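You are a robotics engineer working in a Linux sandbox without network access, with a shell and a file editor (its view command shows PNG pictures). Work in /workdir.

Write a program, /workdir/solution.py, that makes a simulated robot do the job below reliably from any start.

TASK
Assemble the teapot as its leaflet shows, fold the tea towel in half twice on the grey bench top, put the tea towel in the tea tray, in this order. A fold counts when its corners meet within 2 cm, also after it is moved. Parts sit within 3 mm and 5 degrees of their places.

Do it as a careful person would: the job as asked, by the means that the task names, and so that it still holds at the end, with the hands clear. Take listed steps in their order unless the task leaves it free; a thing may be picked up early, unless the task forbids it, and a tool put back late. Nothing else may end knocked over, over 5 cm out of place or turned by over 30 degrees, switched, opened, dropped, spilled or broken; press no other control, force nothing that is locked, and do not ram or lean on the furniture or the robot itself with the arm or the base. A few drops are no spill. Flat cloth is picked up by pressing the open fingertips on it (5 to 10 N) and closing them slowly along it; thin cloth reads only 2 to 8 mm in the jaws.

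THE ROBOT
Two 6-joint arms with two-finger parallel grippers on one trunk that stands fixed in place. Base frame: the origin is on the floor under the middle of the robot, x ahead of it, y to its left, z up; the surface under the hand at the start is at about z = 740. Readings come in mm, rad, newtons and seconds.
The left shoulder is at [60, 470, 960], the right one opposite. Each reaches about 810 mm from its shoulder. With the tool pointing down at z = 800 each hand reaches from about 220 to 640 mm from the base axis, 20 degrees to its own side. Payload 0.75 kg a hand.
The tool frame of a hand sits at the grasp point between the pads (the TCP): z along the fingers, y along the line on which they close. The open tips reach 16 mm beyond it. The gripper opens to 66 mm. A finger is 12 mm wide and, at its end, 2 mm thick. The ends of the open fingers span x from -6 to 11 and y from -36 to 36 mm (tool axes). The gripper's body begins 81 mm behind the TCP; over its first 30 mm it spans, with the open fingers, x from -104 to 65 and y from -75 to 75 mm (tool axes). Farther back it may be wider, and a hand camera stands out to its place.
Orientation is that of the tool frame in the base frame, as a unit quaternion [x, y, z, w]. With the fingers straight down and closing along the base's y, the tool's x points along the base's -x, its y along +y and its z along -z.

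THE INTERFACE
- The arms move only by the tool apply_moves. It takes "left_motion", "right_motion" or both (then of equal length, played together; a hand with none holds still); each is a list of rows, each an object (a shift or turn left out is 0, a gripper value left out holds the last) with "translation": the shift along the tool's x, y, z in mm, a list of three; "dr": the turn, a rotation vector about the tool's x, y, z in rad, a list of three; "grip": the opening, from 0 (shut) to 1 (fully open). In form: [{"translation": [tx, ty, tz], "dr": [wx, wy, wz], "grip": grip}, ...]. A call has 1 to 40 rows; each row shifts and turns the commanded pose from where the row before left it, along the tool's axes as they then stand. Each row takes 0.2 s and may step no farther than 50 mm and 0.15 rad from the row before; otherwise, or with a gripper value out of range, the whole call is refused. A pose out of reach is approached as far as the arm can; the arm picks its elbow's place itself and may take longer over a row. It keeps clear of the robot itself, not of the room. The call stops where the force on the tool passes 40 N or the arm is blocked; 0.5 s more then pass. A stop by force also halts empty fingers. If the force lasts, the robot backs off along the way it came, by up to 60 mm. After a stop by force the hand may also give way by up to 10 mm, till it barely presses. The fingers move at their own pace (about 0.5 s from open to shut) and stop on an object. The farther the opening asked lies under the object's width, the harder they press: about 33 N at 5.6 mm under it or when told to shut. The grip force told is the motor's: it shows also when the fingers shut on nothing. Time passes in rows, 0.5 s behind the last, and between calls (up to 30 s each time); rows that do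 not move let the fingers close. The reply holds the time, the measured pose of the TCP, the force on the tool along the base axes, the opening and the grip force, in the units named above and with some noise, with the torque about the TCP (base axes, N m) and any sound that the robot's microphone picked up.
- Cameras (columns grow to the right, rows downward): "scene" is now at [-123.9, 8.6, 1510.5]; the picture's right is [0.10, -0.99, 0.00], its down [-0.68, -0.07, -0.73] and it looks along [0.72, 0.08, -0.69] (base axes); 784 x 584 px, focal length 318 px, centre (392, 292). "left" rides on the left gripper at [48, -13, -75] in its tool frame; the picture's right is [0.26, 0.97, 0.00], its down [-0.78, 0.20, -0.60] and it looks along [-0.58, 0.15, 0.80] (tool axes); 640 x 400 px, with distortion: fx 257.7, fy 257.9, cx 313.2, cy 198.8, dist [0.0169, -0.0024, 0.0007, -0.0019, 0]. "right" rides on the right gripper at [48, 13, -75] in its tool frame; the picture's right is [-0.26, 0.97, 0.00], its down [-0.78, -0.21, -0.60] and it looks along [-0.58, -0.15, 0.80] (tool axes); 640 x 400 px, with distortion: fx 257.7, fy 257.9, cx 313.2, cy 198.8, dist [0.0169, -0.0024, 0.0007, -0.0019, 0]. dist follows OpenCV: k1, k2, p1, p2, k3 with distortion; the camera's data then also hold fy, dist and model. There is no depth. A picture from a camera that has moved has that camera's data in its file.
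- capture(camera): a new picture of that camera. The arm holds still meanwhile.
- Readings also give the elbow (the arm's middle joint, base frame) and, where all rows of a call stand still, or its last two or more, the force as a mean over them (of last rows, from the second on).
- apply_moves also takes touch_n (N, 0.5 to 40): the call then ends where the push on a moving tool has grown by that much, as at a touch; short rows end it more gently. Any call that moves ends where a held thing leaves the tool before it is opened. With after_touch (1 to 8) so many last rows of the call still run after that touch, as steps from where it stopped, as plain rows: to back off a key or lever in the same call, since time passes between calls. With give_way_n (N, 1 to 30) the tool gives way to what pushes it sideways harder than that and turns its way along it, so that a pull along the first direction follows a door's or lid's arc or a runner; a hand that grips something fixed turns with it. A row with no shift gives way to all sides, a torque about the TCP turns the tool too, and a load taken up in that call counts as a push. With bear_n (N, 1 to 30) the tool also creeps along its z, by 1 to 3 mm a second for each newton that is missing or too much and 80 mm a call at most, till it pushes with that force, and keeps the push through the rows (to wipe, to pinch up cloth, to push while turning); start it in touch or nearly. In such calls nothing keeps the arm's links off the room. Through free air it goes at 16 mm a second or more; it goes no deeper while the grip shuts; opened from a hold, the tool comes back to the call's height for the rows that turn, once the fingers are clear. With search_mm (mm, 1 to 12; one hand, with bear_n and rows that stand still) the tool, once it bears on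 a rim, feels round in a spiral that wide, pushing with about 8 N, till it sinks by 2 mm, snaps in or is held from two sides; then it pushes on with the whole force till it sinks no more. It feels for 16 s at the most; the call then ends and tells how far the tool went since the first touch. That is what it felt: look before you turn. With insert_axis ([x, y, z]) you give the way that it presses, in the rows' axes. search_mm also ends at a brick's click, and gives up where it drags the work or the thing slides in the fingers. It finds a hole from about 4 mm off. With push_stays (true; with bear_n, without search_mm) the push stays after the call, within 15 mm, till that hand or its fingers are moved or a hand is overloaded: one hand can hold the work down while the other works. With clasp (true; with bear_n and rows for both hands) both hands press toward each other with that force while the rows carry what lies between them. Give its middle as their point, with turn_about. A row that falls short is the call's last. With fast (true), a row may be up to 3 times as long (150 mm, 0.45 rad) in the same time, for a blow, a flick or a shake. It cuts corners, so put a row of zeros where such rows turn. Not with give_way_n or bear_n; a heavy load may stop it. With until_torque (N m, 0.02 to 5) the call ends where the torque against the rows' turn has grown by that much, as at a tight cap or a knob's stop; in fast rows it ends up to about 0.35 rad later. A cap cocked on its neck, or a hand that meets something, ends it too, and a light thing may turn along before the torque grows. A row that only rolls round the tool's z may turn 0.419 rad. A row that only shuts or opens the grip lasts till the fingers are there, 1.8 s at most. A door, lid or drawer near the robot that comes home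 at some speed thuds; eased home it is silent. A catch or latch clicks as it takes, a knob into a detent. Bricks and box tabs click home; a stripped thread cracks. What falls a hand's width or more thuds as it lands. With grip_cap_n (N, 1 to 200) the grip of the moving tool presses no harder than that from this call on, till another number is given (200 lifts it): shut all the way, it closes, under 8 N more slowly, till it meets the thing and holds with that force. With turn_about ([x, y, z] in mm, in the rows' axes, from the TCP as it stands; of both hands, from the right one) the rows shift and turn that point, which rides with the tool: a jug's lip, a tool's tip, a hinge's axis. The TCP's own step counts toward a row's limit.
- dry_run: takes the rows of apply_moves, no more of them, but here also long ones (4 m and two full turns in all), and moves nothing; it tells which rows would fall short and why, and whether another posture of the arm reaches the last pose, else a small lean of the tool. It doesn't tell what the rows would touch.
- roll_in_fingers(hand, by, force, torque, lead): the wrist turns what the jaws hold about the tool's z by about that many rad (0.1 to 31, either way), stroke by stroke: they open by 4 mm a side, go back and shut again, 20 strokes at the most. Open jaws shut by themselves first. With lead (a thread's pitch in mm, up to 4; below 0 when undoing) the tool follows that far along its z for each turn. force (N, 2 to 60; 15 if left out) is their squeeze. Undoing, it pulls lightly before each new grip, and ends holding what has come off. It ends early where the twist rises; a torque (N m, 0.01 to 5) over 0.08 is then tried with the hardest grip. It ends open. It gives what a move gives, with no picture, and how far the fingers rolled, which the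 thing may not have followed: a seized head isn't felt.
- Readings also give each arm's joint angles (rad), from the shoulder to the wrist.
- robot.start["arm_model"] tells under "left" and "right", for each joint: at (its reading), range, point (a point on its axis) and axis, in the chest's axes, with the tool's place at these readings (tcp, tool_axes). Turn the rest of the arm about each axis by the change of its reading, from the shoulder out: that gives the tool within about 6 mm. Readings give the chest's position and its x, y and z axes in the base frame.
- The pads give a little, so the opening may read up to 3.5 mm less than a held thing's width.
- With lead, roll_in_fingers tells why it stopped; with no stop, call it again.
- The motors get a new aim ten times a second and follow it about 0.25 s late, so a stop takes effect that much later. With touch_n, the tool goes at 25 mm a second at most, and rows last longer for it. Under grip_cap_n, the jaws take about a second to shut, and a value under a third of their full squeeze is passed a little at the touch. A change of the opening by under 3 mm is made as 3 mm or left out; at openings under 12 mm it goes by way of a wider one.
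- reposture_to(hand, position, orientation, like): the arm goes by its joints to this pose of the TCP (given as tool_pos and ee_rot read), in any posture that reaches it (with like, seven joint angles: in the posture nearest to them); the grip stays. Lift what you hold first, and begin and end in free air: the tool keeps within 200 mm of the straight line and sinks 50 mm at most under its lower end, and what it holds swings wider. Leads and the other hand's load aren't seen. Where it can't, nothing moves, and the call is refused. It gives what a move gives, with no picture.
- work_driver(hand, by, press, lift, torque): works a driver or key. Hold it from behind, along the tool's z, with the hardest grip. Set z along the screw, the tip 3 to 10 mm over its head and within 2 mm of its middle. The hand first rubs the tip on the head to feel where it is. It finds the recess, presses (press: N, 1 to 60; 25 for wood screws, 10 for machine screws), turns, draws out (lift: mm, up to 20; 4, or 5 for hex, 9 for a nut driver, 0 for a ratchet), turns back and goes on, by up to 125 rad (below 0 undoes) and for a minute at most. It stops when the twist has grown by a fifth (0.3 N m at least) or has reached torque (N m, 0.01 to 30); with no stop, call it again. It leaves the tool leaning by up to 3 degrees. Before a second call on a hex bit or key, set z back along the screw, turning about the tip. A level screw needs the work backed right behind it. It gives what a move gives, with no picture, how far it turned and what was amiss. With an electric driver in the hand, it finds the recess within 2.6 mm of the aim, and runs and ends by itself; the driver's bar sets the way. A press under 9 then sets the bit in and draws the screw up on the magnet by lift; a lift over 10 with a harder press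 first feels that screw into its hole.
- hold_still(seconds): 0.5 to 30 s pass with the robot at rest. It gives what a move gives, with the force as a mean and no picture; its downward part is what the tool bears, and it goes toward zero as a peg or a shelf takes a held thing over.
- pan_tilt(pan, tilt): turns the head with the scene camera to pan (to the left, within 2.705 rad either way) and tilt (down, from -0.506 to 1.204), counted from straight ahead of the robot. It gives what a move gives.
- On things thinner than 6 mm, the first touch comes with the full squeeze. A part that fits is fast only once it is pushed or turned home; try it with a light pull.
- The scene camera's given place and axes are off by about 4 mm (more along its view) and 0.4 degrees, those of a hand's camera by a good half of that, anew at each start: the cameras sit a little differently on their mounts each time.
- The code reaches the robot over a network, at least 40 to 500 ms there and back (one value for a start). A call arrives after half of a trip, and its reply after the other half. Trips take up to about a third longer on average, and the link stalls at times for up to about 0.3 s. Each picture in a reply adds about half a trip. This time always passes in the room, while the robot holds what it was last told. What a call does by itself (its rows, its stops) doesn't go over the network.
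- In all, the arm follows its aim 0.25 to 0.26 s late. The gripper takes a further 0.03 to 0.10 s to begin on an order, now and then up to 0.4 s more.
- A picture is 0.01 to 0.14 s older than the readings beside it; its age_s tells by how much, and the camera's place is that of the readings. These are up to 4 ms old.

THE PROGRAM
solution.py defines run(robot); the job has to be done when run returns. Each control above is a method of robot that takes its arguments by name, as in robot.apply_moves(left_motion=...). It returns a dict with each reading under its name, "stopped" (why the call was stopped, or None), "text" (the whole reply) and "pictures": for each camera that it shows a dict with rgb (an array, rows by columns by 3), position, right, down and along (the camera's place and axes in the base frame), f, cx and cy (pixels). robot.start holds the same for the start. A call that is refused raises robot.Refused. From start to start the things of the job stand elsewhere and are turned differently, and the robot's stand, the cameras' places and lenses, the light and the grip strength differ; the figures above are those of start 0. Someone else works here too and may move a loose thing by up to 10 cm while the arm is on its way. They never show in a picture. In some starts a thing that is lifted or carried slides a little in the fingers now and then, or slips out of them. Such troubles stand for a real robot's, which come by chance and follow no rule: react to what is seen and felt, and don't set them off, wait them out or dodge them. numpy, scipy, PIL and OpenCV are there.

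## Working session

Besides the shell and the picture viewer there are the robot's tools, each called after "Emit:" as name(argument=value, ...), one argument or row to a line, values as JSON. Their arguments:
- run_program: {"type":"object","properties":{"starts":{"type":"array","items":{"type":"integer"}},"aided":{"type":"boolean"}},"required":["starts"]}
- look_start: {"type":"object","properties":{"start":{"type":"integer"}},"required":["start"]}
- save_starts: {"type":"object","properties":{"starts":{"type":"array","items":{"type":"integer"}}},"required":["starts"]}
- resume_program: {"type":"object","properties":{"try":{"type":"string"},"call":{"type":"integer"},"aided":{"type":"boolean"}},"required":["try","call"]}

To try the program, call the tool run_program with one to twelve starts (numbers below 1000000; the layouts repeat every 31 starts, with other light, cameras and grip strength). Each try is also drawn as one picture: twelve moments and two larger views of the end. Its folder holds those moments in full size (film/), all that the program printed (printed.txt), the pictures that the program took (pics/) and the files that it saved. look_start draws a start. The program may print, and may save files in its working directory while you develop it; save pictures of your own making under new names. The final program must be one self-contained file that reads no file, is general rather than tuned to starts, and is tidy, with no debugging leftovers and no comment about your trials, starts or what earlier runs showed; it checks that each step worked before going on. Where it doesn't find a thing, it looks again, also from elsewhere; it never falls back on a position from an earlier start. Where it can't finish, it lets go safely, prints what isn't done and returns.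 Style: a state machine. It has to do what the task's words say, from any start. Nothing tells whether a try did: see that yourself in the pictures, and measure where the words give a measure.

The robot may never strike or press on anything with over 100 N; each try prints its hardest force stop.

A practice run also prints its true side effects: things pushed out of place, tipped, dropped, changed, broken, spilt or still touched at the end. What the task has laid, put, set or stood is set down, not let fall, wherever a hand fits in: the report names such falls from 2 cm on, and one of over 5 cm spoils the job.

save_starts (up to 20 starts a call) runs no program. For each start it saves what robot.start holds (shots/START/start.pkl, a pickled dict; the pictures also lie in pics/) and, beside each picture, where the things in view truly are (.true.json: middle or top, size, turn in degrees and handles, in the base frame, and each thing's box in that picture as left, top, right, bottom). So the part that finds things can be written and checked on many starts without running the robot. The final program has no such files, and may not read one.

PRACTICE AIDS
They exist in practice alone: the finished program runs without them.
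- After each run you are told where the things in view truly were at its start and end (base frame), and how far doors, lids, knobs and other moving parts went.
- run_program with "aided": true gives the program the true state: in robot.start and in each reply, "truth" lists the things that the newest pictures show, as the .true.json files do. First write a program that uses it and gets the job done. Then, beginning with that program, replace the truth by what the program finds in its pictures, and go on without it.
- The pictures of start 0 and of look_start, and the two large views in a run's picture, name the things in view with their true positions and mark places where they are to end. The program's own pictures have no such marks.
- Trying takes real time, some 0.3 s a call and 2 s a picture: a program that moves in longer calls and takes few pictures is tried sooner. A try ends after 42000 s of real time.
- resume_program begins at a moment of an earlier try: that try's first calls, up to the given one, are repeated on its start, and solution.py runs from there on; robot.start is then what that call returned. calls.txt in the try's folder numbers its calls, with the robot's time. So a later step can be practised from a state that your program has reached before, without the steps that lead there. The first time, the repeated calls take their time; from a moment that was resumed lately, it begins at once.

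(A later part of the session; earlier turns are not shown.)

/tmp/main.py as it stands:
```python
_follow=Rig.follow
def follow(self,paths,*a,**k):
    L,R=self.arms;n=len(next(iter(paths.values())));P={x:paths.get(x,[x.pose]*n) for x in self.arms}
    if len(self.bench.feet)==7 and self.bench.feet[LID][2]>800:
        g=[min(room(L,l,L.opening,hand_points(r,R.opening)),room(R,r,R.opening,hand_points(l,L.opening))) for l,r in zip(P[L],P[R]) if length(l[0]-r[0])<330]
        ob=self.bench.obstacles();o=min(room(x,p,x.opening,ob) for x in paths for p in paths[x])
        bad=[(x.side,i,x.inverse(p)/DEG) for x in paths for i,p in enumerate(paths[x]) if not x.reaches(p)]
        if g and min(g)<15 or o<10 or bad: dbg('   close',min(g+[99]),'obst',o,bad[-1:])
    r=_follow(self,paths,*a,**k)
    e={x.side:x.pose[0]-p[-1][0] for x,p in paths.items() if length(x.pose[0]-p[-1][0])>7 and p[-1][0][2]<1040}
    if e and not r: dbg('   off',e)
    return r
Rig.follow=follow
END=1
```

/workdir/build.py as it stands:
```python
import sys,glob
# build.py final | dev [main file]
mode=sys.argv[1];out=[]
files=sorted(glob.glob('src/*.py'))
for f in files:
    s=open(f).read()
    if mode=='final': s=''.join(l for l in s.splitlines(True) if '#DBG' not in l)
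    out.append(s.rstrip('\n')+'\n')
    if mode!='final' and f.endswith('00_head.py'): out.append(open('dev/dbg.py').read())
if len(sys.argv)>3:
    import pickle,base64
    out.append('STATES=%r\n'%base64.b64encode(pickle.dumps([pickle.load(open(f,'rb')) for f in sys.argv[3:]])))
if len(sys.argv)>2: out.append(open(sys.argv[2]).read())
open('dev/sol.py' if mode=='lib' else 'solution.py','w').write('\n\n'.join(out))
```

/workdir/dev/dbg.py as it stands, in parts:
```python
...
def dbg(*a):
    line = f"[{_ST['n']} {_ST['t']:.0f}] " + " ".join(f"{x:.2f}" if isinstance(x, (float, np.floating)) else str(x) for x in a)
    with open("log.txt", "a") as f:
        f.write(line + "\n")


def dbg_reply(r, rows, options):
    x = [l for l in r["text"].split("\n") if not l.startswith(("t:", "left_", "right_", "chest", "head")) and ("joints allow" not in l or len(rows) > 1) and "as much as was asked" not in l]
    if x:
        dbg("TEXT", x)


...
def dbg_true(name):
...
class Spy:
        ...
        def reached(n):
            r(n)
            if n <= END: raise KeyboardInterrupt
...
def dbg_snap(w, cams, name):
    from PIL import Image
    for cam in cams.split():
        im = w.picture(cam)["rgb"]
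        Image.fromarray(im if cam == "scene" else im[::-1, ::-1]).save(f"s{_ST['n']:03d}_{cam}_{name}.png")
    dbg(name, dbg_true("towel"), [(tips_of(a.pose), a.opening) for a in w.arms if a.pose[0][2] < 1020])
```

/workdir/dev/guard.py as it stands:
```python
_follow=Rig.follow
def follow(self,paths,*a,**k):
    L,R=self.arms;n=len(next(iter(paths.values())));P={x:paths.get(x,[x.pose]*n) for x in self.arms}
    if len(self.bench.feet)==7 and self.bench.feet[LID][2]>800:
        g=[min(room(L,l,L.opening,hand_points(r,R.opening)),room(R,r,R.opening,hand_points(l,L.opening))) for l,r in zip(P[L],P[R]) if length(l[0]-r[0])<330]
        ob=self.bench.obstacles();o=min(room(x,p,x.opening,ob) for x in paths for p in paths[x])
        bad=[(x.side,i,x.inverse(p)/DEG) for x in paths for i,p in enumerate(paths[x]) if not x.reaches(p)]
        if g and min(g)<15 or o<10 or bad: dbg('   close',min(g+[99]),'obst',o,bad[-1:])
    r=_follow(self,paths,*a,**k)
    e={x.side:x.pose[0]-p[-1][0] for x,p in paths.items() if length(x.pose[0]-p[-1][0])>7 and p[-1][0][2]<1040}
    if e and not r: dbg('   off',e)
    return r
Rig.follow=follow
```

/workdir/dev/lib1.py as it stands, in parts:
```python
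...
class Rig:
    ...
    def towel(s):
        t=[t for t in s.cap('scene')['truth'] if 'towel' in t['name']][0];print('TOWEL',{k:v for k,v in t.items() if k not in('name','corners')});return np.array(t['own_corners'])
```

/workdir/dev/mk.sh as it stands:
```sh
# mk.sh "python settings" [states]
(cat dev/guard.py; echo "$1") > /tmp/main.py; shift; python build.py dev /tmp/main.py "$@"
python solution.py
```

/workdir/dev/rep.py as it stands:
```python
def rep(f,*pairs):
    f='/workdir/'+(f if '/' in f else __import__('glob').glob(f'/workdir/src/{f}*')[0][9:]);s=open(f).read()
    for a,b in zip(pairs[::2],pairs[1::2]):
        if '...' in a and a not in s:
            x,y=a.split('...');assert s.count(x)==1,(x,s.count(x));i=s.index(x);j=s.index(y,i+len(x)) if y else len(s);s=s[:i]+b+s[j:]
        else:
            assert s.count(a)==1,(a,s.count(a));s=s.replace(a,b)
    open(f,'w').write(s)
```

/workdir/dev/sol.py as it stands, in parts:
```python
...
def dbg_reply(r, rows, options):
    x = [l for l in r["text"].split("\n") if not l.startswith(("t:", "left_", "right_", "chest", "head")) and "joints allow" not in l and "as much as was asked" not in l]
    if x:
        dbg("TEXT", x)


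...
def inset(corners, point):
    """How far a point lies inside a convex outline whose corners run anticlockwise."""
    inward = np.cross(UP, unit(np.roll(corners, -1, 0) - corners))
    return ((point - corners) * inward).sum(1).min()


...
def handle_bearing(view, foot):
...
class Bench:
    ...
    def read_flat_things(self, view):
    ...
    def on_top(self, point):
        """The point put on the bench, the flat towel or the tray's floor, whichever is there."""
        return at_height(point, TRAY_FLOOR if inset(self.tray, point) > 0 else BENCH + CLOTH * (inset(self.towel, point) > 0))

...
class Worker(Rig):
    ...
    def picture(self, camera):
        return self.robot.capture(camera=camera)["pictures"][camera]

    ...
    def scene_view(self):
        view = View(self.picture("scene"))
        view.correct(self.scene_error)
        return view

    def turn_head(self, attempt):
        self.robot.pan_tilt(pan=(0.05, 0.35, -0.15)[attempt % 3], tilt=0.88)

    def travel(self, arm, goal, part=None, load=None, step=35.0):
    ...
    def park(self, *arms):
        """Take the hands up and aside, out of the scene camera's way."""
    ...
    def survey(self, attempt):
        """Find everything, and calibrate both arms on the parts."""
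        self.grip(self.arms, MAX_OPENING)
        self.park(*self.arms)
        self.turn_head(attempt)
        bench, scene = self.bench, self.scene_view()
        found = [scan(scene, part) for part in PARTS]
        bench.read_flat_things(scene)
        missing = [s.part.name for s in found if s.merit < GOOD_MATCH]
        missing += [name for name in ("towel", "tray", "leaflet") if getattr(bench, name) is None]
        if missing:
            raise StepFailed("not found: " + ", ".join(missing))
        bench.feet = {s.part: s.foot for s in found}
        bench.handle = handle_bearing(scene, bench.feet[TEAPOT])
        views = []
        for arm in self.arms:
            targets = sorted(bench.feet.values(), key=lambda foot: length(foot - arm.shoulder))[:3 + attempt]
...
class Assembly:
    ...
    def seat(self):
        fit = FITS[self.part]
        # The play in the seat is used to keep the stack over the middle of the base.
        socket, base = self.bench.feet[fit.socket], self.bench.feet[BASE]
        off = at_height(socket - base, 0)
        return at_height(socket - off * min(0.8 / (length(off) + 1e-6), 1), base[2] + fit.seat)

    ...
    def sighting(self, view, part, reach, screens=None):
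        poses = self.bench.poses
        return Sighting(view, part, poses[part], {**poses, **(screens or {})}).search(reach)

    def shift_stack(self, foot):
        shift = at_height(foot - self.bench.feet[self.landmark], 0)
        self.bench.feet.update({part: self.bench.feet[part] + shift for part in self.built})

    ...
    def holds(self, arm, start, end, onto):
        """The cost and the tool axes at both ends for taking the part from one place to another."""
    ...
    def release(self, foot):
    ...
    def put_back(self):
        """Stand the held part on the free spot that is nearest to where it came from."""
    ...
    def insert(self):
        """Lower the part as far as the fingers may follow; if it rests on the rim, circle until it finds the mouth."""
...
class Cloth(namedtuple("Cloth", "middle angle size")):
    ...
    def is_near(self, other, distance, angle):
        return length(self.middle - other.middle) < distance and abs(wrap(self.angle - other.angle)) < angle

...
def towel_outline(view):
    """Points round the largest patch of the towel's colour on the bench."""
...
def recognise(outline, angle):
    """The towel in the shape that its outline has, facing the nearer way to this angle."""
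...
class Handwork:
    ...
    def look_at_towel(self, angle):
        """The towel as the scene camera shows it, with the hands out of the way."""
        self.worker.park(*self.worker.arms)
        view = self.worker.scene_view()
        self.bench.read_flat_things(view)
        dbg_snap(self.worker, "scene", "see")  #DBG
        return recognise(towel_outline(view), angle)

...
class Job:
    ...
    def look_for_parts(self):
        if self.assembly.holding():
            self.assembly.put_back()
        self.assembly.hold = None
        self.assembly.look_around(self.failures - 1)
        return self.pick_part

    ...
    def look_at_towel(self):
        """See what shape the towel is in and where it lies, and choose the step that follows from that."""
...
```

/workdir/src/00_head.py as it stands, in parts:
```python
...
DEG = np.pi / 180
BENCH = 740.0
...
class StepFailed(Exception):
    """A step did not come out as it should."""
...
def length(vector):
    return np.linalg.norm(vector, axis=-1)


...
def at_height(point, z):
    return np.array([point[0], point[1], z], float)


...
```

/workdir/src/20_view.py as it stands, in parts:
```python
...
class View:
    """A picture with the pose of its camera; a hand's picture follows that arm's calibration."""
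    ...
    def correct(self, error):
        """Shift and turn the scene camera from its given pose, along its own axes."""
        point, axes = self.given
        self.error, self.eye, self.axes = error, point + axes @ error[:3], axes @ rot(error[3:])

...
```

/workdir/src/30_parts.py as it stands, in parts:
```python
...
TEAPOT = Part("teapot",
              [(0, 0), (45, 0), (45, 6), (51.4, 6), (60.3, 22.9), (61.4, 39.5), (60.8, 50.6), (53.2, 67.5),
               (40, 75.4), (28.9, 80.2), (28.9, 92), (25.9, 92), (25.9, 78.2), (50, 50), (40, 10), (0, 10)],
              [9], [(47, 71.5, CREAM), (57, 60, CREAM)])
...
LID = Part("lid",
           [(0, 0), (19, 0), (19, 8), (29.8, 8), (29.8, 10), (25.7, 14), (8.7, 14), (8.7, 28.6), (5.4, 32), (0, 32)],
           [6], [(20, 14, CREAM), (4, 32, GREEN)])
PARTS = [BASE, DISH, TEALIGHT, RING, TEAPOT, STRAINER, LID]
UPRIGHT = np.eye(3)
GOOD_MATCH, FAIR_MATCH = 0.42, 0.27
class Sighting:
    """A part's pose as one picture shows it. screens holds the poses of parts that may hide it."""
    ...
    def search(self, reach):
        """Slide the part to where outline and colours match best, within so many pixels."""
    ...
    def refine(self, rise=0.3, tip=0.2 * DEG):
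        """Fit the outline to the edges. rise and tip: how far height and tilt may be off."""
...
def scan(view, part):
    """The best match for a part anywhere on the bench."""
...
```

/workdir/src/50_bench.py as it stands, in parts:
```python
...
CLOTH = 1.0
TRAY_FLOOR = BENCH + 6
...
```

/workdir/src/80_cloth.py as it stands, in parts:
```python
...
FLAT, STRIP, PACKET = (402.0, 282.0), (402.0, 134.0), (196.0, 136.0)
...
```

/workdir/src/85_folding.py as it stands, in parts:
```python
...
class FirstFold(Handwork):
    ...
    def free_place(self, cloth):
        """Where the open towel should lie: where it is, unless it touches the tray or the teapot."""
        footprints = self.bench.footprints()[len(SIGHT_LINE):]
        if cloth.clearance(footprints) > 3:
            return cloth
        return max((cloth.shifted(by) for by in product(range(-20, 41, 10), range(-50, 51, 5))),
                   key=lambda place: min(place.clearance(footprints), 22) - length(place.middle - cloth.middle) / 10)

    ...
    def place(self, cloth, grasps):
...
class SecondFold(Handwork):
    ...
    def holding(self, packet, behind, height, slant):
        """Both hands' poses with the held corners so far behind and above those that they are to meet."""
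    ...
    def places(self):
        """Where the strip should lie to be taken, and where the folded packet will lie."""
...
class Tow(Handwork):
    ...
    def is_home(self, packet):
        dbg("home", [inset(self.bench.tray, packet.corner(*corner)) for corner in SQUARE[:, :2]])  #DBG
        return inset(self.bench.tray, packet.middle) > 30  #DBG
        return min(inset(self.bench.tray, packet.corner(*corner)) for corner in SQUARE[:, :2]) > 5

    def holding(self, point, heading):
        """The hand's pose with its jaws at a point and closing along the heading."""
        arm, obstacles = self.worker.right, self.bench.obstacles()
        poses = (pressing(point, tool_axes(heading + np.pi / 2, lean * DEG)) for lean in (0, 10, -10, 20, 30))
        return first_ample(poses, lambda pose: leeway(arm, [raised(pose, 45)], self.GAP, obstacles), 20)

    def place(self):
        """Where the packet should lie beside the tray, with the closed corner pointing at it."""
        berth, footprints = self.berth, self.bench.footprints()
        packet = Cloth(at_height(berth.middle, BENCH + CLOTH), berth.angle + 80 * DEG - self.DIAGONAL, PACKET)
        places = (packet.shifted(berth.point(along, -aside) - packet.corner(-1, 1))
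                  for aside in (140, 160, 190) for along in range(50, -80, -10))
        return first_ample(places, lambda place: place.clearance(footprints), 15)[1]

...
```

```bash
cd /workdir && cat src/75_assembly.py
```

```text
# ---------------------------------------------------------------- assembling the teapot

class Assembly:
    """Puts the teapot together on its base, part by part."""

    def __init__(self, worker):
        self.worker, self.bench = worker, worker.bench
        self.built = [BASE]
        self.arm = self.hold = self.goal = self.axes = None

    @property
    def part(self):
        return PARTS[len(self.built)]

    @property
    def builder(self):
        return min(self.worker.arms, key=lambda arm: length(arm.shoulder - self.bench.feet[BASE]))

    @property
    def seat(self):
        fit = FITS[self.part]
        # The play in the seat is used to keep the stack over the middle of the base.
        socket, base = self.bench.feet[fit.socket], self.bench.feet[BASE]
        off = at_height(socket - base, 0)
        return at_height(socket - off * min(0.8 / (length(off) + 1e-6), 1), base[2] + fit.seat)

    @property
    def landmark(self):
        """The part by which the stack is best recognised."""
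        return [part for part in self.built if part.radius > 40][-1]

    def sighting(self, view, part, reach, screens=None):
        poses = self.bench.poses
        return Sighting(view, part, poses[part], {**poses, **(screens or {})}).search(reach)

    def shift_stack(self, foot):
        shift = at_height(foot - self.bench.feet[self.landmark], 0)
        self.bench.feet.update({part: self.bench.feet[part] + shift for part in self.built})

    def look_around(self, attempt):
        """Find the stack and the loose parts anew with the scene camera."""
        worker, feet = self.worker, self.bench.feet
        worker.park(*worker.arms)
        worker.turn_head(attempt)
        scene = worker.scene_view()
        for part in [self.landmark] + PARTS[len(self.built):]:
            seen = self.sighting(scene, part, 3).refine()
            if seen.merit < GOOD_MATCH:
                seen = scan(scene, part)
            dbg("around", part.name, seen.merit, seen.foot, dbg_true(part))  #DBG
            if seen.merit < GOOD_MATCH:
                raise StepFailed(f"the {part.name} is not to be seen")
            if part is self.landmark:
                self.shift_stack(seen.foot)
            else:
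                feet[part] = Sighting(scene, part, (self.bench.on_top(seen.foot), UPRIGHT)).search(3).refine().foot
        self.bench.handle = handle_bearing(scene, feet[TEAPOT])
        self.bench.read_flat_things(scene)

    def holds(self, arm, start, end, onto):
        """The cost and the tool axes at both ends for taking the part from one place to another."""
        part, bench = self.part, self.bench
        around, beside = bench.obstacles(part, *(onto if start[2] > BENCH + 4 else [])), bench.obstacles(part, *onto)
        best = np.inf, None, None
        for lean in LEANS:
            if 2 * lean / DEG > best[0]:
                break
            across = bench.handle + np.array([90, -90]) * DEG if part is TEAPOT else None
            cost, pick = best_hold(arm, part, start, lean, around, across)
            if pick is not None:
                # With handle and spout in line with the robot, the teapot leaves most room beside it.
                favourite = -arm.sign * 90 * DEG if part is TEAPOT else None
                more, place = best_hold(arm, part, end, lean, beside, favourite=favourite)
                if cost + more < best[0]:
                    best = cost + more, pick, place
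        return best

    def plan(self):
        """Choose the arm and the hold: straight to the seat, or else to a spot where the builder takes over."""
        bench, foot = self.bench, self.bench.feet[self.part]
        self.arm, self.goal = self.builder, None
        cost, *self.axes = self.holds(self.arm, foot, self.seat, self.built)
        if cost < 100:
            return
        spots = [spot for spot in bench.open_spots(80, self.part) if abs(spot[1]) < 250]
        spots.sort(key=lambda spot: abs(length((spot - self.builder.shoulder)[:2]) - 520) + 0.1 * spot[0])
        giver = min(self.worker.arms, key=lambda arm: length(arm.shoulder - foot))
        for spot in spots:
            first, *axes = self.holds(giver, foot, spot, [])
            if first < cost and self.holds(self.builder, spot, self.seat, self.built)[0] < min(cost, 120):
                self.arm, self.goal, self.axes = giver, spot, axes
                return
        if cost == np.inf:
            raise StepFailed(f"no hand can take the {self.part.name} to its place")

    def unseated_poses(self):
        """The ways in which the part may rest on the rim of its seat: level, or with one side sunk in."""
        depth = min(FITS[self.part].depth, 9)
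        angle = depth / (2 * self.part.section[1, 0])
        return [(self.seat + depth * UP, UPRIGHT),
                *((self.seat + depth / 2 * UP, rot(angle * direction(k * 45 * DEG))) for k in range(8))]

    def find_part(self, reach):
        """The part as the hand's camera sees it, where it should be."""
        foot, view = self.bench.feet[self.part], self.worker.hand_view(self.arm)
        guesses = [((foot, UPRIGHT), 1)]
        if length((foot - self.seat)[:2]) < 20:
            guesses = [((self.seat, UPRIGHT), 1)] + [(pose, 0.9) for pose in self.unseated_poses()]
        seen = likeliest(view, self.part, guesses, reach, 25, self.bench.poses)
        dbg("seen", self.part.name, seen.merit, seen.foot, seen.tilt / DEG, dbg_true(self.part))  #DBG
        if seen.merit < (FAIR_MATCH if length(seen.foot - foot) < 8 else GOOD_MATCH):
            raise StepFailed(f"the {self.part.name} is not where it was")
        self.bench.feet[self.part] = seen.foot
        return seen

    def holding(self):
        return self.hold is not None and self.arm.opening > max(FITS[self.part].width - 6, 1.0)

    def check_hold(self):
        """See that the part is in the fingers, and how far it has slid or swung in them."""
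        if not self.holding():
            raise StepFailed(f"the {self.part.name} is not in the fingers")
        view = self.worker.hand_view(self.arm)
        seen, axes = as_held(view, self.part, self.hold), view.tool[1]
        dbg("hold", self.part.name, self.arm.opening, seen.merit, seen.foot, seen.tilt / DEG, (seen.foot - view.tool[0]) @ axes - self.hold[0], dbg_true(self.part))  #DBG
        if seen.merit > FAIR_MATCH:
            self.hold = (seen.foot - view.tool[0]) @ axes, axes.T @ seen.axes
        return seen

    def pick(self):
        worker, arm, part, fit = self.worker, self.arm, self.part, FITS[self.part]
        dbg("plan", part.name, arm.side, self.goal, [(round(bearing(-a[:, 0]) / DEG), round(np.arccos(-a[2, 2]) / DEG)) for a in self.axes])  #DBG
        worker.park(*(other for other in worker.arms if other is not arm))
        worker.grip([arm], MAX_OPENING, grip_cap_n=fit.squeeze)
        worker.travel(arm, vantage(grasp_pose(arm, part, self.bench.feet[part], self.axes[0])))
        seen = self.find_part(30)
        grasp = grasp_pose(arm, part, seen.foot + fit.tips * (seen.axes[:, 2] - UP), self.axes[0])
        worker.grip([arm], fit.gap)
        worker.move(arm, raised(grasp, 25), raised(grasp, 15), step=12)
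        worker.settle(arm, raised(grasp, 14), 1.5, 4)
        worker.settle(arm, grasp, 1.2, 4)
        worker.grip([arm], *np.linspace(fit.gap, fit.width, 4)[1:], 0, grip_cap_n=fit.squeeze)
        point, axes = arm.pose
        foot = (seen.foot - point) @ axes
        swing = np.cross(UP, seen.axes[:, 2]) @ axes[:, 1]
        self.hold = np.array([foot[0], -arm.sign * fit.aside, foot[2]]), rot_y(swing) @ axes.T
        worker.shift(arm, (14 + fit.depth * (seen.foot[2] > BENCH + 4)) * UP, step=6)
        self.check_hold()

    def holding_at(self, foot):
        """The pose that has the held part upright with its foot at this point."""
        axes = self.axes[1]
        axes = rot(np.cross(axes @ self.hold[1][:, 2], UP)) @ axes
        return foot - axes @ self.hold[0], axes

    def carry_to(self, pose):
        load = self.hold[0] + surface(self.part, self.bench.handle) @ self.hold[1].T
        self.worker.travel(self.arm, pose, self.part, load, step=20)

    def carry(self):
        """Take the part over its seat, and see on the way whether the stack still stands where it did."""
        arm, fit = self.arm, FITS[self.part]
        above = raised(self.holding_at(self.seat), fit.depth + 20)
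        back, aside = unit(at_height(above[1][:, 0], 0)), above[1][:, 1]
        obstacles = self.bench.obstacles(self.part)
        shifts = [30 * back + 30 * UP, 150 * back, 110 * aside + 40 * UP, -110 * aside + 40 * UP, 200 * back + 80 * UP]
        for shift in shifts[self.part is TEAPOT:]:
            pose = above[0] + shift, above[1]
            if arm.reaches(pose) and room(arm, pose, arm.opening, obstacles) > 15:
                self.carry_to(pose)
                held = self.check_hold()
                seen = self.sighting(held.view, self.landmark, 30, {self.part: (held.foot, held.axes)}).refine()
                dbg("stack?", seen.merit, seen.share, seen.foot - self.bench.feet[self.landmark])  #DBG
                if seen.merit > 0.35:
                    if length(seen.foot - self.bench.feet[self.landmark]) > 3 or fit.socket is BASE:
                        self.shift_stack(seen.foot)
                    self.carry_to(raised(self.holding_at(self.seat), fit.depth + 20))
                    return
        raise StepFailed(f"the {self.landmark.name} is not where it was")

    def release(self, foot):
        worker, arm, fit = self.worker, self.arm, FITS[self.part]
        worker.grip([arm], fit.width + 4, min(fit.width + 14, MAX_OPENING))
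        self.hold, self.bench.feet[self.part] = None, foot
        if self.part is TEAPOT:
            self.bench.handle += bearing(self.axes[1][:, 0]) - bearing(self.axes[0][:, 0])
        point, axes = arm.pose
        worker.shift(arm, 25 * UP, step=6)
        worker.grip([arm], MAX_OPENING)
        worker.move(arm, vantage((point + fit.aside * (0.5 * UP - arm.sign * axes[:, 1]), axes)))

    def set_down(self):
        """Stand the part on the spot where the other hand takes it over."""
        self.carry_to(raised(self.holding_at(self.goal), 18))
        self.check_hold()
        self.worker.move(self.arm, self.holding_at(self.goal), step=4)
        self.release(self.goal)

    def put_back(self):
        """Stand the held part on the free spot that is nearest to where it came from."""
        bench, lean = self.bench, np.arccos(min(-self.axes[0][2, 2], 1))
        spots = sorted(bench.open_spots(self.part.radius + 40, self.part), key=lambda spot: length(spot - bench.feet[self.part]))
        for spot in spots:
            axes = best_hold(self.arm, self.part, spot, lean, bench.obstacles(self.part), [bearing(-self.axes[0][:, 0])])[1]
            if axes is not None:
                self.goal, self.axes[1] = spot, axes
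                return self.set_down()
        raise StepFailed(f"there is no spot to put the {self.part.name} down")

    def insert(self):
        """Lower the part as far as the fingers may follow; if it rests on the rim, circle until it finds the mouth."""
        worker, arm, fit = self.worker, self.arm, FITS[self.part]
        for radius in (1.5, 3.0):
            self.check_hold()
            point, axes = home = self.holding_at(self.seat)
            lowest = max(self.seat[2] + fit.depth - tips_of(home)[2] + 6 * abs(axes[2, 0]), 0)
            inside = max(fit.depth - 7, lowest)
            worker.settle(arm, raised(home, fit.depth + 3), 1.0, 5)
            worker.move(arm, raised(home, inside), step=2)
            dbg("lowered", arm.pose[0] - home[0] - inside * UP, inside, arm.force)  #DBG
            if arm.pose[0][2] - point[2] > inside + 2:
                worker.follow({arm: [(point + radius * min(4 - 4 * t, 1) * direction(6 * np.pi * t) + inside * UP, axes)
                                     for t in np.linspace(0, 1, 22)]})
                dbg("circled", arm.pose[0] - home[0] - inside * UP, arm.force)  #DBG
            if arm.pose[0][2] - point[2] < inside + 2.5:
                if inside > lowest:
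                    worker.move(arm, raised(home, lowest), step=5)
                return self.release(self.seat)
            if radius > 2 and arm.pose[0][2] - point[2] < 14:
                return self.release(self.seat)
            worker.move(arm, raised(home, fit.depth + 8), step=4)
        raise StepFailed(f"the {self.part.name} does not go into its seat")

    def check_seat(self):
        """Whether the part sits level in its seat; if so, it counts as built."""
        part, seen = self.part, self.find_part(14)
        dbg("SEATED", part.name, seen.merit, seen.foot - self.seat, seen.tilt / DEG, dbg_true(part), dbg_true(FITS[part].socket))  #DBG
        if seen.tilt > 2.5 * DEG or abs(seen.foot[2] - self.seat[2]) > 2 or length(seen.foot - self.seat) > 5:
            return False
        self.bench.feet[part] = at_height(seen.foot, self.seat[2])
        self.built.append(part)
        return True
```

```bash
cd /workdir && python - <<'E'
import sys; sys.path.insert(0,'dev')
from rep import rep
rep('dev/dbg.py',' and ("joints allow" not in l or len(rows) > 1) and',' and "joints allow" not in l and')
rep('75','    def look_around(self...    def holds(self','''    def look_for(self, scene, part):
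        """Where the scene camera shows the part's foot: near its last place, or else anywhere on the bench."""
        seen = self.sighting(scene, part, 3).refine()
        if seen.merit < GOOD_MATCH:
            seen = scan(scene, part, self.bench.feet[part][2] if part in self.built else BENCH)
        dbg("around", part.name, seen.merit, seen.foot, dbg_true(part))  #DBG
        if seen.merit < GOOD_MATCH:
            raise StepFailed(f"the {part.name} is not to be seen")
        return seen.foot

    def find_stack(self, scene):
        self.shift_stack(self.look_for(scene, self.landmark))
        self.bench.handle = handle_bearing(scene, self.bench.feet[TEAPOT])

    def look_around(self, scene):
        """Find the loose parts and the stack anew."""
        for part in PARTS[len(self.built):]:
            foot = self.look_for(scene, part)
            if length(foot - self.seat) > 20:
                foot = Sighting(scene, part, (self.bench.on_top(foot), UPRIGHT)).search(3).refine().foot
            self.bench.feet[part] = foot
        self.find_stack(scene)

''','''    def check_hold(self):''','''    def over_seat(self):
        """Whether the hand is where a part that left it would have dropped onto its seat."""
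        point, axes = self.arm.pose
        return self.hold is not None and length((point + axes @ self.hold[0] - self.seat)[:2]) < 15

    def check_hold(self):''')
rep('70','''    def turn_head(self, attempt):
        self.robot.pan_tilt(pan=(0.05, 0.35, -0.15)[attempt % 3], tilt=0.88)
''','''    def overview(self, attempt=0):
        """The bench in the scene camera, with the hands out of the way and the head turned anew at each attempt."""
        self.park(*self.arms)
        self.robot.pan_tilt(pan=(0.05, 0.35, -0.15)[attempt % 3], tilt=0.88)
        view = View(self.picture("scene"))
        view.correct(self.scene_error)
        self.bench.read_flat_things(view)
        return view
''','    def scene_view(self...    def overview','',
'''        self.park(*self.arms)
        self.turn_head(attempt)
        bench, scene = self.bench, self.scene_view()
        found = [scan(scene, part) for part in PARTS]
        bench.read_flat_things(scene)
''','''        bench, scene = self.bench, self.overview(attempt)
        found = [scan(scene, part) for part in PARTS]
''')
rep('82','    def look_at_towel(self...    def press','')
E
grep -n "def scan" -A32 src/30_parts.py; grep -n "def correct" -B3 -A14 src/20_view.py
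```

```text
196:def scan(view, part):
197-    """The best match for a part anywhere on the bench."""
198-    cells = np.mgrid[230:880:80, -720:900:100, BENCH:BENCH + 1].reshape(3, -1).T
199-    reaches = (60 * view.focal[0] / np.maximum((cells - view.eye) @ view.axes[:, 2], 300)).astype(int)
200-    found = [Sighting(view, part, (cell, UPRIGHT)).search(reach)
201-             for cell, reach, shown in zip(cells, reaches, view.shows(cells)) if shown]
202-    found.sort(key=lambda sighting: -sighting.merit)
203-    return max((sighting.search(2).refine() for sighting in found[:4]), key=lambda sighting: sighting.merit)
48-        point, axes = self.tool = self.arm.forward(self.joints + self.arm.offset)
49-        self.eye, self.axes = point + axes @ self.arm.mount[0], axes @ self.arm.mount[1]
50-
51:    def correct(self, error):
52-        """Shift and turn the scene camera from its given pose, along its own axes."""
53-        point, axes = self.given
54-        self.error, self.eye, self.axes = error, point + axes @ error[:3], axes @ rot(error[3:])
55-
56-    def lens(self, points):
57-        """Pixels of points given in the camera's frame."""
58-        k1, k2, p1, p2, _ = self.distortion
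59-        x, y = np.moveaxis(points[..., :2] / np.maximum(points[..., 2:], 1), -1, 0)
60-        r2 = np.minimum(x * x + y * y, 4)
61-        gain = 1 + k1 * r2 + k2 * r2 * r2 + np.clip(2 * p1 * y + 2 * p2 * x, -0.1, 0.1)
62-        return np.stack([x * gain + p2 * r2, y * gain + p1 * r2], -1) * self.focal + self.centre
63-
64-    def project(self, points):
65-        return self.lens((points - self.eye) @ self.axes)
```

```bash
cd /workdir && python - <<'E'
import sys; sys.path.insert(0,'dev')
from rep import rep
rep('30','''def scan(view, part):
    """The best match for a part anywhere on the bench."""
    cells = np.mgrid[230:880:80, -720:900:100, BENCH:BENCH + 1]''','''def scan(view, part, height=BENCH):
    """The best match for a part with its foot at this height, anywhere over the bench."""
    cells = np.mgrid[230:880:80, -720:900:100, height:height + 0.5]''')
rep('90','    def look_for_parts(self...    def pick_part','''    def look_for_parts(self):
        assembly = self.assembly
        if assembly.holding():
            assembly.put_back()
        elif assembly.over_seat():
            assembly.release(assembly.seat)
            return self.check_part
        assembly.hold = None
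        assembly.look_around(self.overview())
        return self.pick_part

''','    def survey(self):','''    def overview(self):
        return self.worker.overview(max(self.failures - 1, 0))

    def survey(self):''',
'        self.towel = towel = self.tow.look_at_towel...    def slide_towel','''        scene = self.overview()
        dbg_snap(self.worker, "scene", "see")  #DBG
        with suppress(StepFailed):
            self.assembly.find_stack(scene)
        self.towel = towel = find_towel(scene, self.worker.bench, self.towel.angle if self.towel else -np.pi / 2)
        if towel.size == FLAT:
            self.goal, near, step = self.first_fold.free_place(towel), 8, self.fold_once
        elif towel.size == STRIP:
            self.reached(2)
            self.goal, near, step = self.second_fold.places()[0], 18, self.take_end
        elif towel.middle[2] < TRAY_FLOOR:
            self.reached(1)
            self.goal, near, step = self.tow.place(), 25, self.put_in_tray
        elif not self.tow.is_home(towel):
            self.goal, near, step = self.tow.berth, 0, self.give_up
        else:
            self.reached(0)
            return self.check_teapot
        return step if towel.is_near(self.goal, near, near / 2 * DEG) or self.slides >= 4 else self.slide_towel

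''','''        self.worker.turn_head(self.failures - 1)
''','','    def let_go_of_towel','''    def check_teapot(self):
        """See that the teapot still stands complete."""
        self.to_do, self.on_failure = [self.STEPS[0]], self.check_teapot
        self.assembly.check_complete(self.overview())
        self.reached(0)

    def let_go_of_towel''',
'''        self.to_do = ["assemble the teapot", "fold the tea towel", "fold it again", "put it in the tea tray"]
''','''        self.to_do = list(self.STEPS)
''','    TRIES = 6\n','    STEPS = "assemble the teapot", "fold the tea towel", "fold it again", "put it in the tea tray"\n    TRIES = 6\n')
rep('75','    def holds(self','''    def check_complete(self, scene):
        self.find_stack(scene)
        if length(self.look_for(scene, LID) - self.bench.feet[LID]) > 12:
            raise StepFailed("the lid is not on the teapot")

    def holds(self''')
rep('80','def towel_outline(view):...    red =','''def towel_outline(view, height):
    """Points round the largest patch of the towel's colour, taken to lie at this height."""
    grid = np.mgrid[200:900:2, -680:680:2, height:height + 0.5][..., 0].transpose(1, 2, 0)
''','def recognise(outline, angle):...    middle, sides','''def find_towel(view, bench, angle):
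    """The towel in the shape that its outline has, facing the nearer way to this angle."""
    floor = TRAY_FLOOR if inset(bench.tray, towel_outline(view, BENCH + 4).mean(0)) > 25 else BENCH
    points = towel_outline(view, floor + 4)[:, :2].astype(np.float32)
''','at_height(middle, BENCH + CLOTH), angle + wrap','at_height(middle, floor + CLOTH), angle + wrap')
rep('85','''        return inset(self.bench.tray, packet.middle) > 30  #DBG
''','','SQUARE[:, :2]) > 5','SQUARE[:, :2]) > 10',
'((58, 100, -10), (28, 60, -20), (14, 28, -30))','((58, 100, -10), (28, 60, -20), (15, 28, -30), (15, 30, -30))')
E
sh dev/mk.sh "" && echo ok
```

```text
ok
```

Emit:
run_program(
  starts=[31,32,33,34,38,39,40,41,43,45],
  aided=true,
)

```text
start 31: the program ran to its end; ended at 865 s after 416 calls; force stops 0; side effects: none; picture: runs/055_start31/film.png
truly, at the start (base frame, mm): teapot warmer base middle [519.0, 439.0, 746.0], turned -9.0 degrees; candle dish middle [668.0, -109.0, 746.0], turned -111.0 degrees; tealight middle [694.0, -316.0, 748.0], turned 129.0 degrees; warmer ring middle [609.0, 590.0, 762.0], turned -161.0 degrees; enamel teapot middle [327.0, 484.0, 786.0], turned -103.0 degrees; tea strainer middle [490.0, 689.0, 773.0], turned -99.0 degrees; teapot lid middle [632.0, 94.0, 756.0], turned 110.0 degrees; tea towel middle [435.0, 151.0, 741.0], its own corners [[286.0, -54.0, 742.0], [568.0, -56.0, 741.0], [577.0, 347.0, 741.0], [295.0, 349.0, 744.0]], 100% lying open; grey bench top top [600.0, 150.0, 740.0], turned -90.0 degrees; tray top [435.0, -213.0, 746.0], turned -91.0 degrees; tea tray middle [435.0, -213.0, 749.0], turned -91.0 degrees
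truly, at the end (base frame, mm): teapot warmer base middle [519.0, 439.0, 746.0], turned -9.0 degrees; warmer ring middle [518.0, 439.0, 768.0], turned -174.0 degrees; enamel teapot middle [519.0, 440.0, 831.0], turned 180.0 degrees; tea strainer middle [519.0, 440.0, 855.0], turned -131.0 degrees; teapot lid middle [520.0, 440.0, 897.0], turned 140.0 degrees; tea towel middle [434.0, -226.0, 750.0], its own corners [[327.0, -161.0, 749.0], [331.0, -162.0, 747.0], [353.0, -163.0, 757.0], [338.0, -160.0, 750.0]], 26% lying open; grey bench top top [600.0, 150.0, 740.0], turned -90.0 degrees; tray top [435.0, -213.0, 746.0], turned -91.0 degrees
All done.

start 32: the program ran to its end; ended at 919 s after 469 calls; force stops 0; side effects: none; picture: runs/055_start32/film.png
truly, at the start (base frame, mm): teapot warmer base middle [440.0, 484.0, 746.0], turned 91.0 degrees; candle dish middle [704.0, -196.0, 746.0], turned 91.0 degrees; tealight middle [575.0, -112.0, 748.0], turned -114.0 degrees; warmer ring middle [598.0, 688.0, 762.0], turned -119.0 degrees; enamel teapot middle [276.0, 475.0, 786.0], turned -88.0 degrees; tea strainer middle [570.0, 430.0, 773.0], turned 113.0 degrees; teapot lid middle [651.0, -344.0, 756.0], turned 175.0 degrees; tea towel middle [385.0, 151.0, 741.0], its own corners [[236.0, -54.0, 742.0], [518.0, -56.0, 741.0], [527.0, 347.0, 741.0], [245.0, 349.0, 744.0]], 100% lying open; grey bench top top [550.0, 150.0, 740.0], turned -90.0 degrees; tray top [362.0, -237.0, 746.0], turned -95.0 degrees
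truly, at the end (base frame, mm): teapot warmer base middle [440.0, 484.0, 746.0], turned 91.0 degrees; warmer ring middle [440.0, 486.0, 768.0], turned -154.0 degrees; enamel teapot middle [440.0, 486.0, 831.0], turned 180.0 degrees; tea strainer middle [440.0, 486.0, 855.0], turned 1.0 degrees; teapot lid middle [440.0, 486.0, 897.0], turned -72.0 degrees; tea towel middle [359.0, -235.0, 750.0], its own corners [[264.0, -156.0, 749.0], [268.0, -157.0, 747.0], [279.0, -165.0, 752.0], [270.0, -163.0, 750.0]], 27% lying open; grey bench top top [550.0, 150.0, 740.0], turned -90.0 degrees; tray top [362.0, -237.0, 746.0], turned -95.0 degrees
pick_part: the lid is not where it was
All done.

start 33: the program ran to its end; ended at 957 s after 472 calls; force stops 0; side effects: none; picture: runs/055_start33/film.png
truly, at the start (base frame, mm): teapot warmer base middle [484.0, 341.0, 746.0], turned -87.0 degrees; candle dish middle [630.0, 104.0, 746.0], turned -5.0 degrees; tealight middle [766.0, -421.0, 748.0], turned 40.0 degrees; warmer ring middle [597.0, 519.0, 762.0], turned -150.0 degrees; enamel teapot middle [317.0, 376.0, 786.0], turned -82.0 degrees; tea strainer middle [444.0, 470.0, 773.0], turned -109.0 degrees; teapot lid middle [704.0, -249.0, 756.0], turned 31.0 degrees; tea towel middle [386.0, 44.0, 741.0], its own corners [[237.0, -160.0, 741.0], [518.0, -163.0, 741.0], [528.0, 239.0, 741.0], [247.0, 242.0, 744.0]], 100% lying open; grey bench top top [600.0, 50.0, 740.0], turned -90.0 degrees; tray top [397.0, -298.0, 746.0], turned -93.0 degrees
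truly, at the end (base frame, mm): teapot warmer base middle [484.0, 341.0, 746.0], turned -87.0 degrees; warmer ring middle [484.0, 342.0, 768.0], turned -163.0 degrees; enamel teapot middle [484.0, 341.0, 831.0], turned 180.0 degrees; tea strainer middle [484.0, 342.0, 855.0], turned -84.0 degrees; teapot lid middle [484.0, 343.0, 897.0], turned 118.0 degrees; tea towel middle [393.0, -298.0, 750.0], its own corners [[294.0, -225.0, 749.0], [297.0, -227.0, 747.0], [310.0, -226.0, 752.0], [307.0, -226.0, 750.0]], 26% lying open; grey bench top top [600.0, 50.0, 740.0], turned -90.0 degrees; tray top [397.0, -298.0, 746.0], turned -93.0 degrees
seat_part: stopped in row 7 (left hand): the held thing left the tool; the commanded pose is now the measured one
All done.

start 34: the program ran to its end; ended at 947 s after 476 calls; force stops 0; side effects: none; picture: runs/055_start34/film.png
truly, at the start (base frame, mm): teapot warmer base middle [469.0, 262.0, 746.0], turned -93.0 degrees; candle dish middle [584.0, -47.0, 746.0], turned 97.0 degrees; tealight middle [566.0, -428.0, 748.0], turned -140.0 degrees; warmer ring middle [552.0, 451.0, 762.0], turned 77.0 degrees; enamel teapot middle [294.0, 294.0, 786.0], turned -110.0 degrees; tea strainer middle [593.0, 237.0, 773.0], turned 23.0 degrees; teapot lid middle [448.0, -572.0, 756.0], turned 2.0 degrees; tea towel middle [402.0, -69.0, 741.0], its own corners [[241.0, -263.0, 741.0], [521.0, -284.0, 741.0], [556.0, 117.0, 741.0], [276.0, 137.0, 743.0]], 100% lying open; grey bench top top [550.0, -50.0, 740.0], turned -90.0 degrees; tray top [339.0, -379.0, 746.0], turned -92.0 degrees; tea tray middle [339.0, -379.0, 749.0], turned -92.0 degrees
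truly, at the end (base frame, mm): teapot warmer base middle [469.0, 262.0, 746.0], turned -93.0 degrees; warmer ring middle [470.0, 262.0, 768.0], turned 51.0 degrees; enamel teapot middle [471.0, 263.0, 831.0], turned -179.0 degrees; tea strainer middle [471.0, 263.0, 855.0], turned 7.0 degrees; teapot lid middle [472.0, 263.0, 897.0], turned 111.0 degrees; tea towel middle [348.0, -372.0, 751.0], its own corners [[248.0, -292.0, 749.0], [256.0, -293.0, 747.0], [358.0, -320.0, 754.0], [310.0, -305.0, 757.0]], 26% lying open; grey bench top top [550.0, -50.0, 740.0], turned -90.0 degrees; tray top [339.0, -379.0, 746.0], turned -92.0 degrees; notched panel middle [460.0, 975.0, 865.0], turned -90.0 degrees; tea tray middle [339.0, -379.0, 749.0], turned -92.0 degrees; bulb holder middle [260.0, 990.0, 752.0], turned -90.0 degrees
pick_part: the tealight is not where it was
All done.

start 38: the program ran to its end; ended at 966 s after 434 calls; force stops 0; side effects: none; picture: runs/055_start38/film.png
truly, at the start (base frame, mm): teapot warmer base middle [484.0, 335.0, 746.0], turned -95.0 degrees; candle dish middle [445.0, -450.0, 746.0], turned -110.0 degrees; tealight middle [609.0, -202.0, 748.0], turned -35.0 degrees; warmer ring middle [635.0, 481.0, 762.0], turned 51.0 degrees; enamel teapot middle [305.0, 406.0, 786.0], turned -93.0 degrees; tea strainer middle [662.0, 213.0, 773.0], turned -148.0 degrees; teapot lid middle [753.0, -336.0, 756.0], turned -45.0 degrees; tea towel middle [455.0, 48.0, 741.0], its own corners [[335.0, -174.0, 741.0], [614.0, -139.0, 741.0], [569.0, 261.0, 741.0], [291.0, 226.0, 744.0]], 100% lying open; grey bench top top [600.0, 50.0, 740.0], turned -90.0 degrees; tray top [382.0, -279.0, 746.0], turned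 -81.0 degrees
truly, at the end (base frame, mm): teapot warmer base middle [484.0, 335.0, 746.0], turned -95.0 degrees; warmer ring middle [483.0, 335.0, 768.0], turned 32.0 degrees; enamel teapot middle [484.0, 335.0, 831.0], turned 179.0 degrees; tea strainer middle [484.0, 335.0, 855.0], turned -142.0 degrees; teapot lid middle [485.0, 335.0, 897.0], turned 17.0 degrees; tea towel middle [384.0, -289.0, 750.0], its own corners [[271.0, -233.0, 749.0], [276.0, -232.0, 747.0], [294.0, -242.0, 757.0], [281.0, -238.0, 751.0]], 27% lying open; grey bench top top [600.0, 50.0, 740.0], turned -90.0 degrees; tray top [382.0, -279.0, 746.0], turned -81.0 degrees
All done.

start 39: the program ran to its end; ended at 1016 s after 495 calls; force stops 0; side effects: none; picture: runs/055_start39/film.png
truly, at the start (base frame, mm): teapot warmer base middle [431.0, 325.0, 746.0], turned -92.0 degrees; candle dish middle [668.0, -172.0, 746.0], turned 175.0 degrees; tealight middle [679.0, -254.0, 748.0], turned 100.0 degrees; warmer ring middle [532.0, 453.0, 762.0], turned 90.0 degrees; enamel teapot middle [277.0, 340.0, 786.0], turned -82.0 degrees; tea strainer middle [586.0, 260.0, 773.0], turned 126.0 degrees; teapot lid middle [600.0, -397.0, 756.0], turned -158.0 degrees; tea towel middle [342.0, -10.0, 741.0], its own corners [[184.0, -207.0, 741.0], [465.0, -223.0, 741.0], [493.0, 179.0, 741.0], [212.0, 194.0, 744.0]], 100% lying open; grey bench top top [550.0, 0.0, 740.0], turned -90.0 degrees; tray top [371.0, -353.0, 746.0], turned -88.0 degrees; tea tray middle [371.0, -353.0, 749.0], turned -88.0 degrees
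truly, at the end (base frame, mm): teapot warmer base middle [431.0, 325.0, 746.0], turned -92.0 degrees; warmer ring middle [431.0, 325.0, 768.0], turned 75.0 degrees; enamel teapot middle [431.0, 326.0, 831.0], turned -178.0 degrees; tea strainer middle [430.0, 326.0, 855.0], turned 142.0 degrees; teapot lid middle [430.0, 327.0, 897.0], turned -73.0 degrees; tea towel middle [373.0, -365.0, 750.0], its own corners [[269.0, -294.0, 748.0], [276.0, -292.0, 747.0], [290.0, -306.0, 753.0], [275.0, -304.0, 750.0]], 27% lying open; grey bench top top [550.0, 0.0, 740.0], turned -90.0 degrees; tray top [371.0, -353.0, 746.0], turned -88.0 degrees
pick_part: the tealight is not where it was
put_in_tray: the tea towel is not in the fingers
put_in_tray: the tea towel is not in the fingers
All done.

start 40: the program ran to its end; ended at 968 s after 477 calls; force stops 0; side effects: none; picture: runs/055_start40/film.png
truly, at the start (base frame, mm): teapot warmer base middle [526.0, 275.0, 746.0], turned -172.0 degrees; candle dish middle [643.0, -465.0, 746.0], turned -85.0 degrees; tealight middle [607.0, -210.0, 748.0], turned 31.0 degrees; warmer ring middle [685.0, 412.0, 762.0], turned 33.0 degrees; enamel teapot middle [358.0, 295.0, 786.0], turned -101.0 degrees; tea strainer middle [504.0, 442.0, 773.0], turned -16.0 degrees; teapot lid middle [631.0, -320.0, 756.0], turned 115.0 degrees; tea towel middle [413.0, -59.0, 741.0], its own corners [[260.0, -260.0, 741.0], [541.0, -269.0, 741.0], [559.0, 133.0, 741.0], [278.0, 142.0, 744.0]], 100% lying open; grey bench top top [600.0, -50.0, 740.0], turned -90.0 degrees; tray top [384.0, -427.0, 746.0], turned -96.0 degrees; tea tray middle [384.0, -427.0, 749.0], turned -96.0 degrees
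truly, at the end (base frame, mm): teapot warmer base middle [526.0, 275.0, 746.0], turned -172.0 degrees; warmer ring middle [526.0, 274.0, 768.0], turned -41.0 degrees; enamel teapot middle [528.0, 274.0, 831.0], turned -178.0 degrees; tea strainer middle [528.0, 274.0, 855.0], turned -35.0 degrees; teapot lid middle [528.0, 274.0, 897.0], turned -168.0 degrees; tea towel middle [382.0, -430.0, 750.0], its own corners [[292.0, -345.0, 749.0], [296.0, -347.0, 747.0], [306.0, -352.0, 753.0], [300.0, -347.0, 750.0]], 27% lying open; grey bench top top [600.0, -50.0, 740.0], turned -90.0 degrees; tray top [384.0, -427.0, 746.0], turned -96.0 degrees; tea tray middle [384.0, -427.0, 749.0], turned -96.0 degrees
pick_part: stopped in row 6 (left hand): the held thing left the tool; the commanded pose is now the measured one
hand_over: stopped in row 6 (right hand): the held thing left the tool; the commanded pose is now the measured one
All done.

start 41: the program ran to its end; ended at 983 s after 494 calls; force stops 0; side effects: none; picture: runs/055_start41/film.png
truly, at the start (base frame, mm): teapot warmer base middle [452.0, 294.0, 746.0], turned -59.0 degrees; candle dish middle [612.0, -87.0, 746.0], turned -159.0 degrees; tealight middle [538.0, -407.0, 748.0], turned 102.0 degrees; warmer ring middle [435.0, 462.0, 762.0], turned 16.0 degrees; enamel teapot middle [288.0, 416.0, 786.0], turned -89.0 degrees; tea strainer middle [619.0, 282.0, 773.0], turned -158.0 degrees; teapot lid middle [548.0, -303.0, 756.0], turned 25.0 degrees; tea towel middle [367.0, 10.0, 741.0], its own corners [[225.0, -199.0, 741.0], [506.0, -192.0, 741.0], [503.0, 210.0, 741.0], [221.0, 203.0, 744.0]], 100% lying open; grey bench top top [550.0, 0.0, 740.0],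 turned -90.0 degrees; tray top [322.0, -326.0, 746.0], turned -90.0 degrees; tea tray middle [322.0, -326.0, 749.0], turned -90.0 degrees
truly, at the end (base frame, mm): teapot warmer base middle [453.0, 294.0, 746.0], turned -59.0 degrees; warmer ring middle [453.0, 294.0, 768.0], turned -12.0 degrees; enamel teapot middle [453.0, 293.0, 831.0], turned 179.0 degrees; tea strainer middle [453.0, 294.0, 855.0], turned 148.0 degrees; teapot lid middle [454.0, 295.0, 897.0], turned 108.0 degrees; tea towel middle [348.0, -339.0, 750.0], its own corners [[249.0, -265.0, 749.0], [253.0, -264.0, 747.0], [265.0, -278.0, 753.0], [250.0, -277.0, 750.0]], 28% lying open; grey bench top top [550.0, 0.0, 740.0], turned -90.0 degrees; tray top [322.0, -326.0, 746.0], turned -90.0 degrees
All done.

start 43: the program ran to its end; ended at 249 s after 111 calls; force stops 0; side effects: none; picture: runs/055_start43/film.png
truly, at the start (base frame, mm): teapot warmer base middle [492.0, 349.0, 746.0], turned -116.0 degrees; candle dish middle [615.0, 22.0, 746.0], turned -83.0 degrees; tealight middle [616.0, -94.0, 748.0], turned 94.0 degrees; warmer ring middle [566.0, 573.0, 762.0], turned -157.0 degrees; enamel teapot middle [322.0, 425.0, 786.0], turned -91.0 degrees; tea strainer middle [452.0, 526.0, 773.0], turned -83.0 degrees; teapot lid middle [664.0, -460.0, 756.0], turned 72.0 degrees; tea towel middle [435.0, 51.0, 741.0], its own corners [[286.0, -154.0, 742.0], [568.0, -156.0, 741.0], [577.0, 247.0, 741.0], [295.0, 249.0, 744.0]], 100% lying open; grey bench top top [600.0, 50.0, 740.0], turned -90.0 degrees; tray top [375.0, -272.0, 746.0], turned -87.0 degrees; teapot leaflet middle [772.0, 332.0, 873.0], turned -97.0 degrees
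truly, at the end (base frame, mm): teapot warmer base middle [492.0, 349.0, 746.0], turned -116.0 degrees; candle dish middle [615.0, 22.0, 746.0], turned -83.0 degrees; tealight middle [616.0, -94.0, 748.0], turned 94.0 degrees; warmer ring middle [566.0, 573.0, 762.0], turned -157.0 degrees; enamel teapot middle [322.0, 425.0, 786.0], turned -91.0 degrees; tea strainer middle [452.0, 526.0, 773.0], turned -83.0 degrees; teapot lid middle [664.0, -460.0, 756.0], turned 72.0 degrees; tea towel middle [437.0, 51.0, 741.0], its own corners [[285.0, -149.0, 742.0], [566.0, -158.0, 741.0], [580.0, 244.0, 741.0], [299.0, 248.0, 744.0]], 100% lying open; grey bench top top [600.0, 50.0, 740.0], turned -90.0 degrees; tray top [375.0, -272.0, 746.0], turned -87.0 degrees
pick_part: no hand can take the candle dish to its place
pick_part: no hand can take the candle dish to its place
pick_part: no hand can take the candle dish to its place
pick_part: no hand can take the candle dish to its place
pick_part: no hand can take the candle dish to its place
pick_part: no hand can take the candle dish to its place
Not done: assemble the teapot; fold the tea towel; fold it again; put it in the tea tray

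start 45: the program ran to its end; ended at 991 s after 475 calls; force stops 0; side effects: none; picture: runs/055_start45/film.png
truly, at the start (base frame, mm): teapot warmer base middle [594.0, 262.0, 746.0], turned -177.0 degrees; candle dish middle [656.0, -136.0, 746.0], turned 19.0 degrees; tealight middle [759.0, -390.0, 748.0], turned 161.0 degrees; warmer ring middle [571.0, 498.0, 762.0], turned -63.0 degrees; enamel teapot middle [326.0, 302.0, 786.0], turned -80.0 degrees; tea strainer middle [425.0, 519.0, 773.0], turned -10.0 degrees; teapot lid middle [640.0, -254.0, 756.0], turned -170.0 degrees; tea towel middle [435.0, -49.0, 741.0], its own corners [[286.0, -254.0, 742.0], [568.0, -256.0, 741.0], [577.0, 147.0, 741.0], [295.0, 149.0, 744.0]], 100% lying open; grey bench top top [600.0, -50.0, 740.0], turned -90.0 degrees; tray top [421.0, -378.0, 746.0], turned -91.0 degrees; tea tray middle [421.0, -378.0, 749.0], turned -91.0 degrees
truly, at the end (base frame, mm): teapot warmer base middle [594.0, 262.0, 746.0], turned -177.0 degrees; warmer ring middle [594.0, 263.0, 768.0], turned -94.0 degrees; enamel teapot middle [594.0, 263.0, 831.0], turned -178.0 degrees; tea strainer middle [594.0, 262.0, 855.0], turned -34.0 degrees; teapot lid middle [595.0, 262.0, 897.0], turned -95.0 degrees; tea towel middle [429.0, -389.0, 750.0], its own corners [[330.0, -315.0, 749.0], [335.0, -316.0, 747.0], [350.0, -314.0, 752.0], [347.0, -311.0, 750.0]], 27% lying open; grey bench top top [600.0, -50.0, 740.0], turned -90.0 degrees; tray top [421.0, -378.0, 746.0], turned -91.0 degrees
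All done.
```

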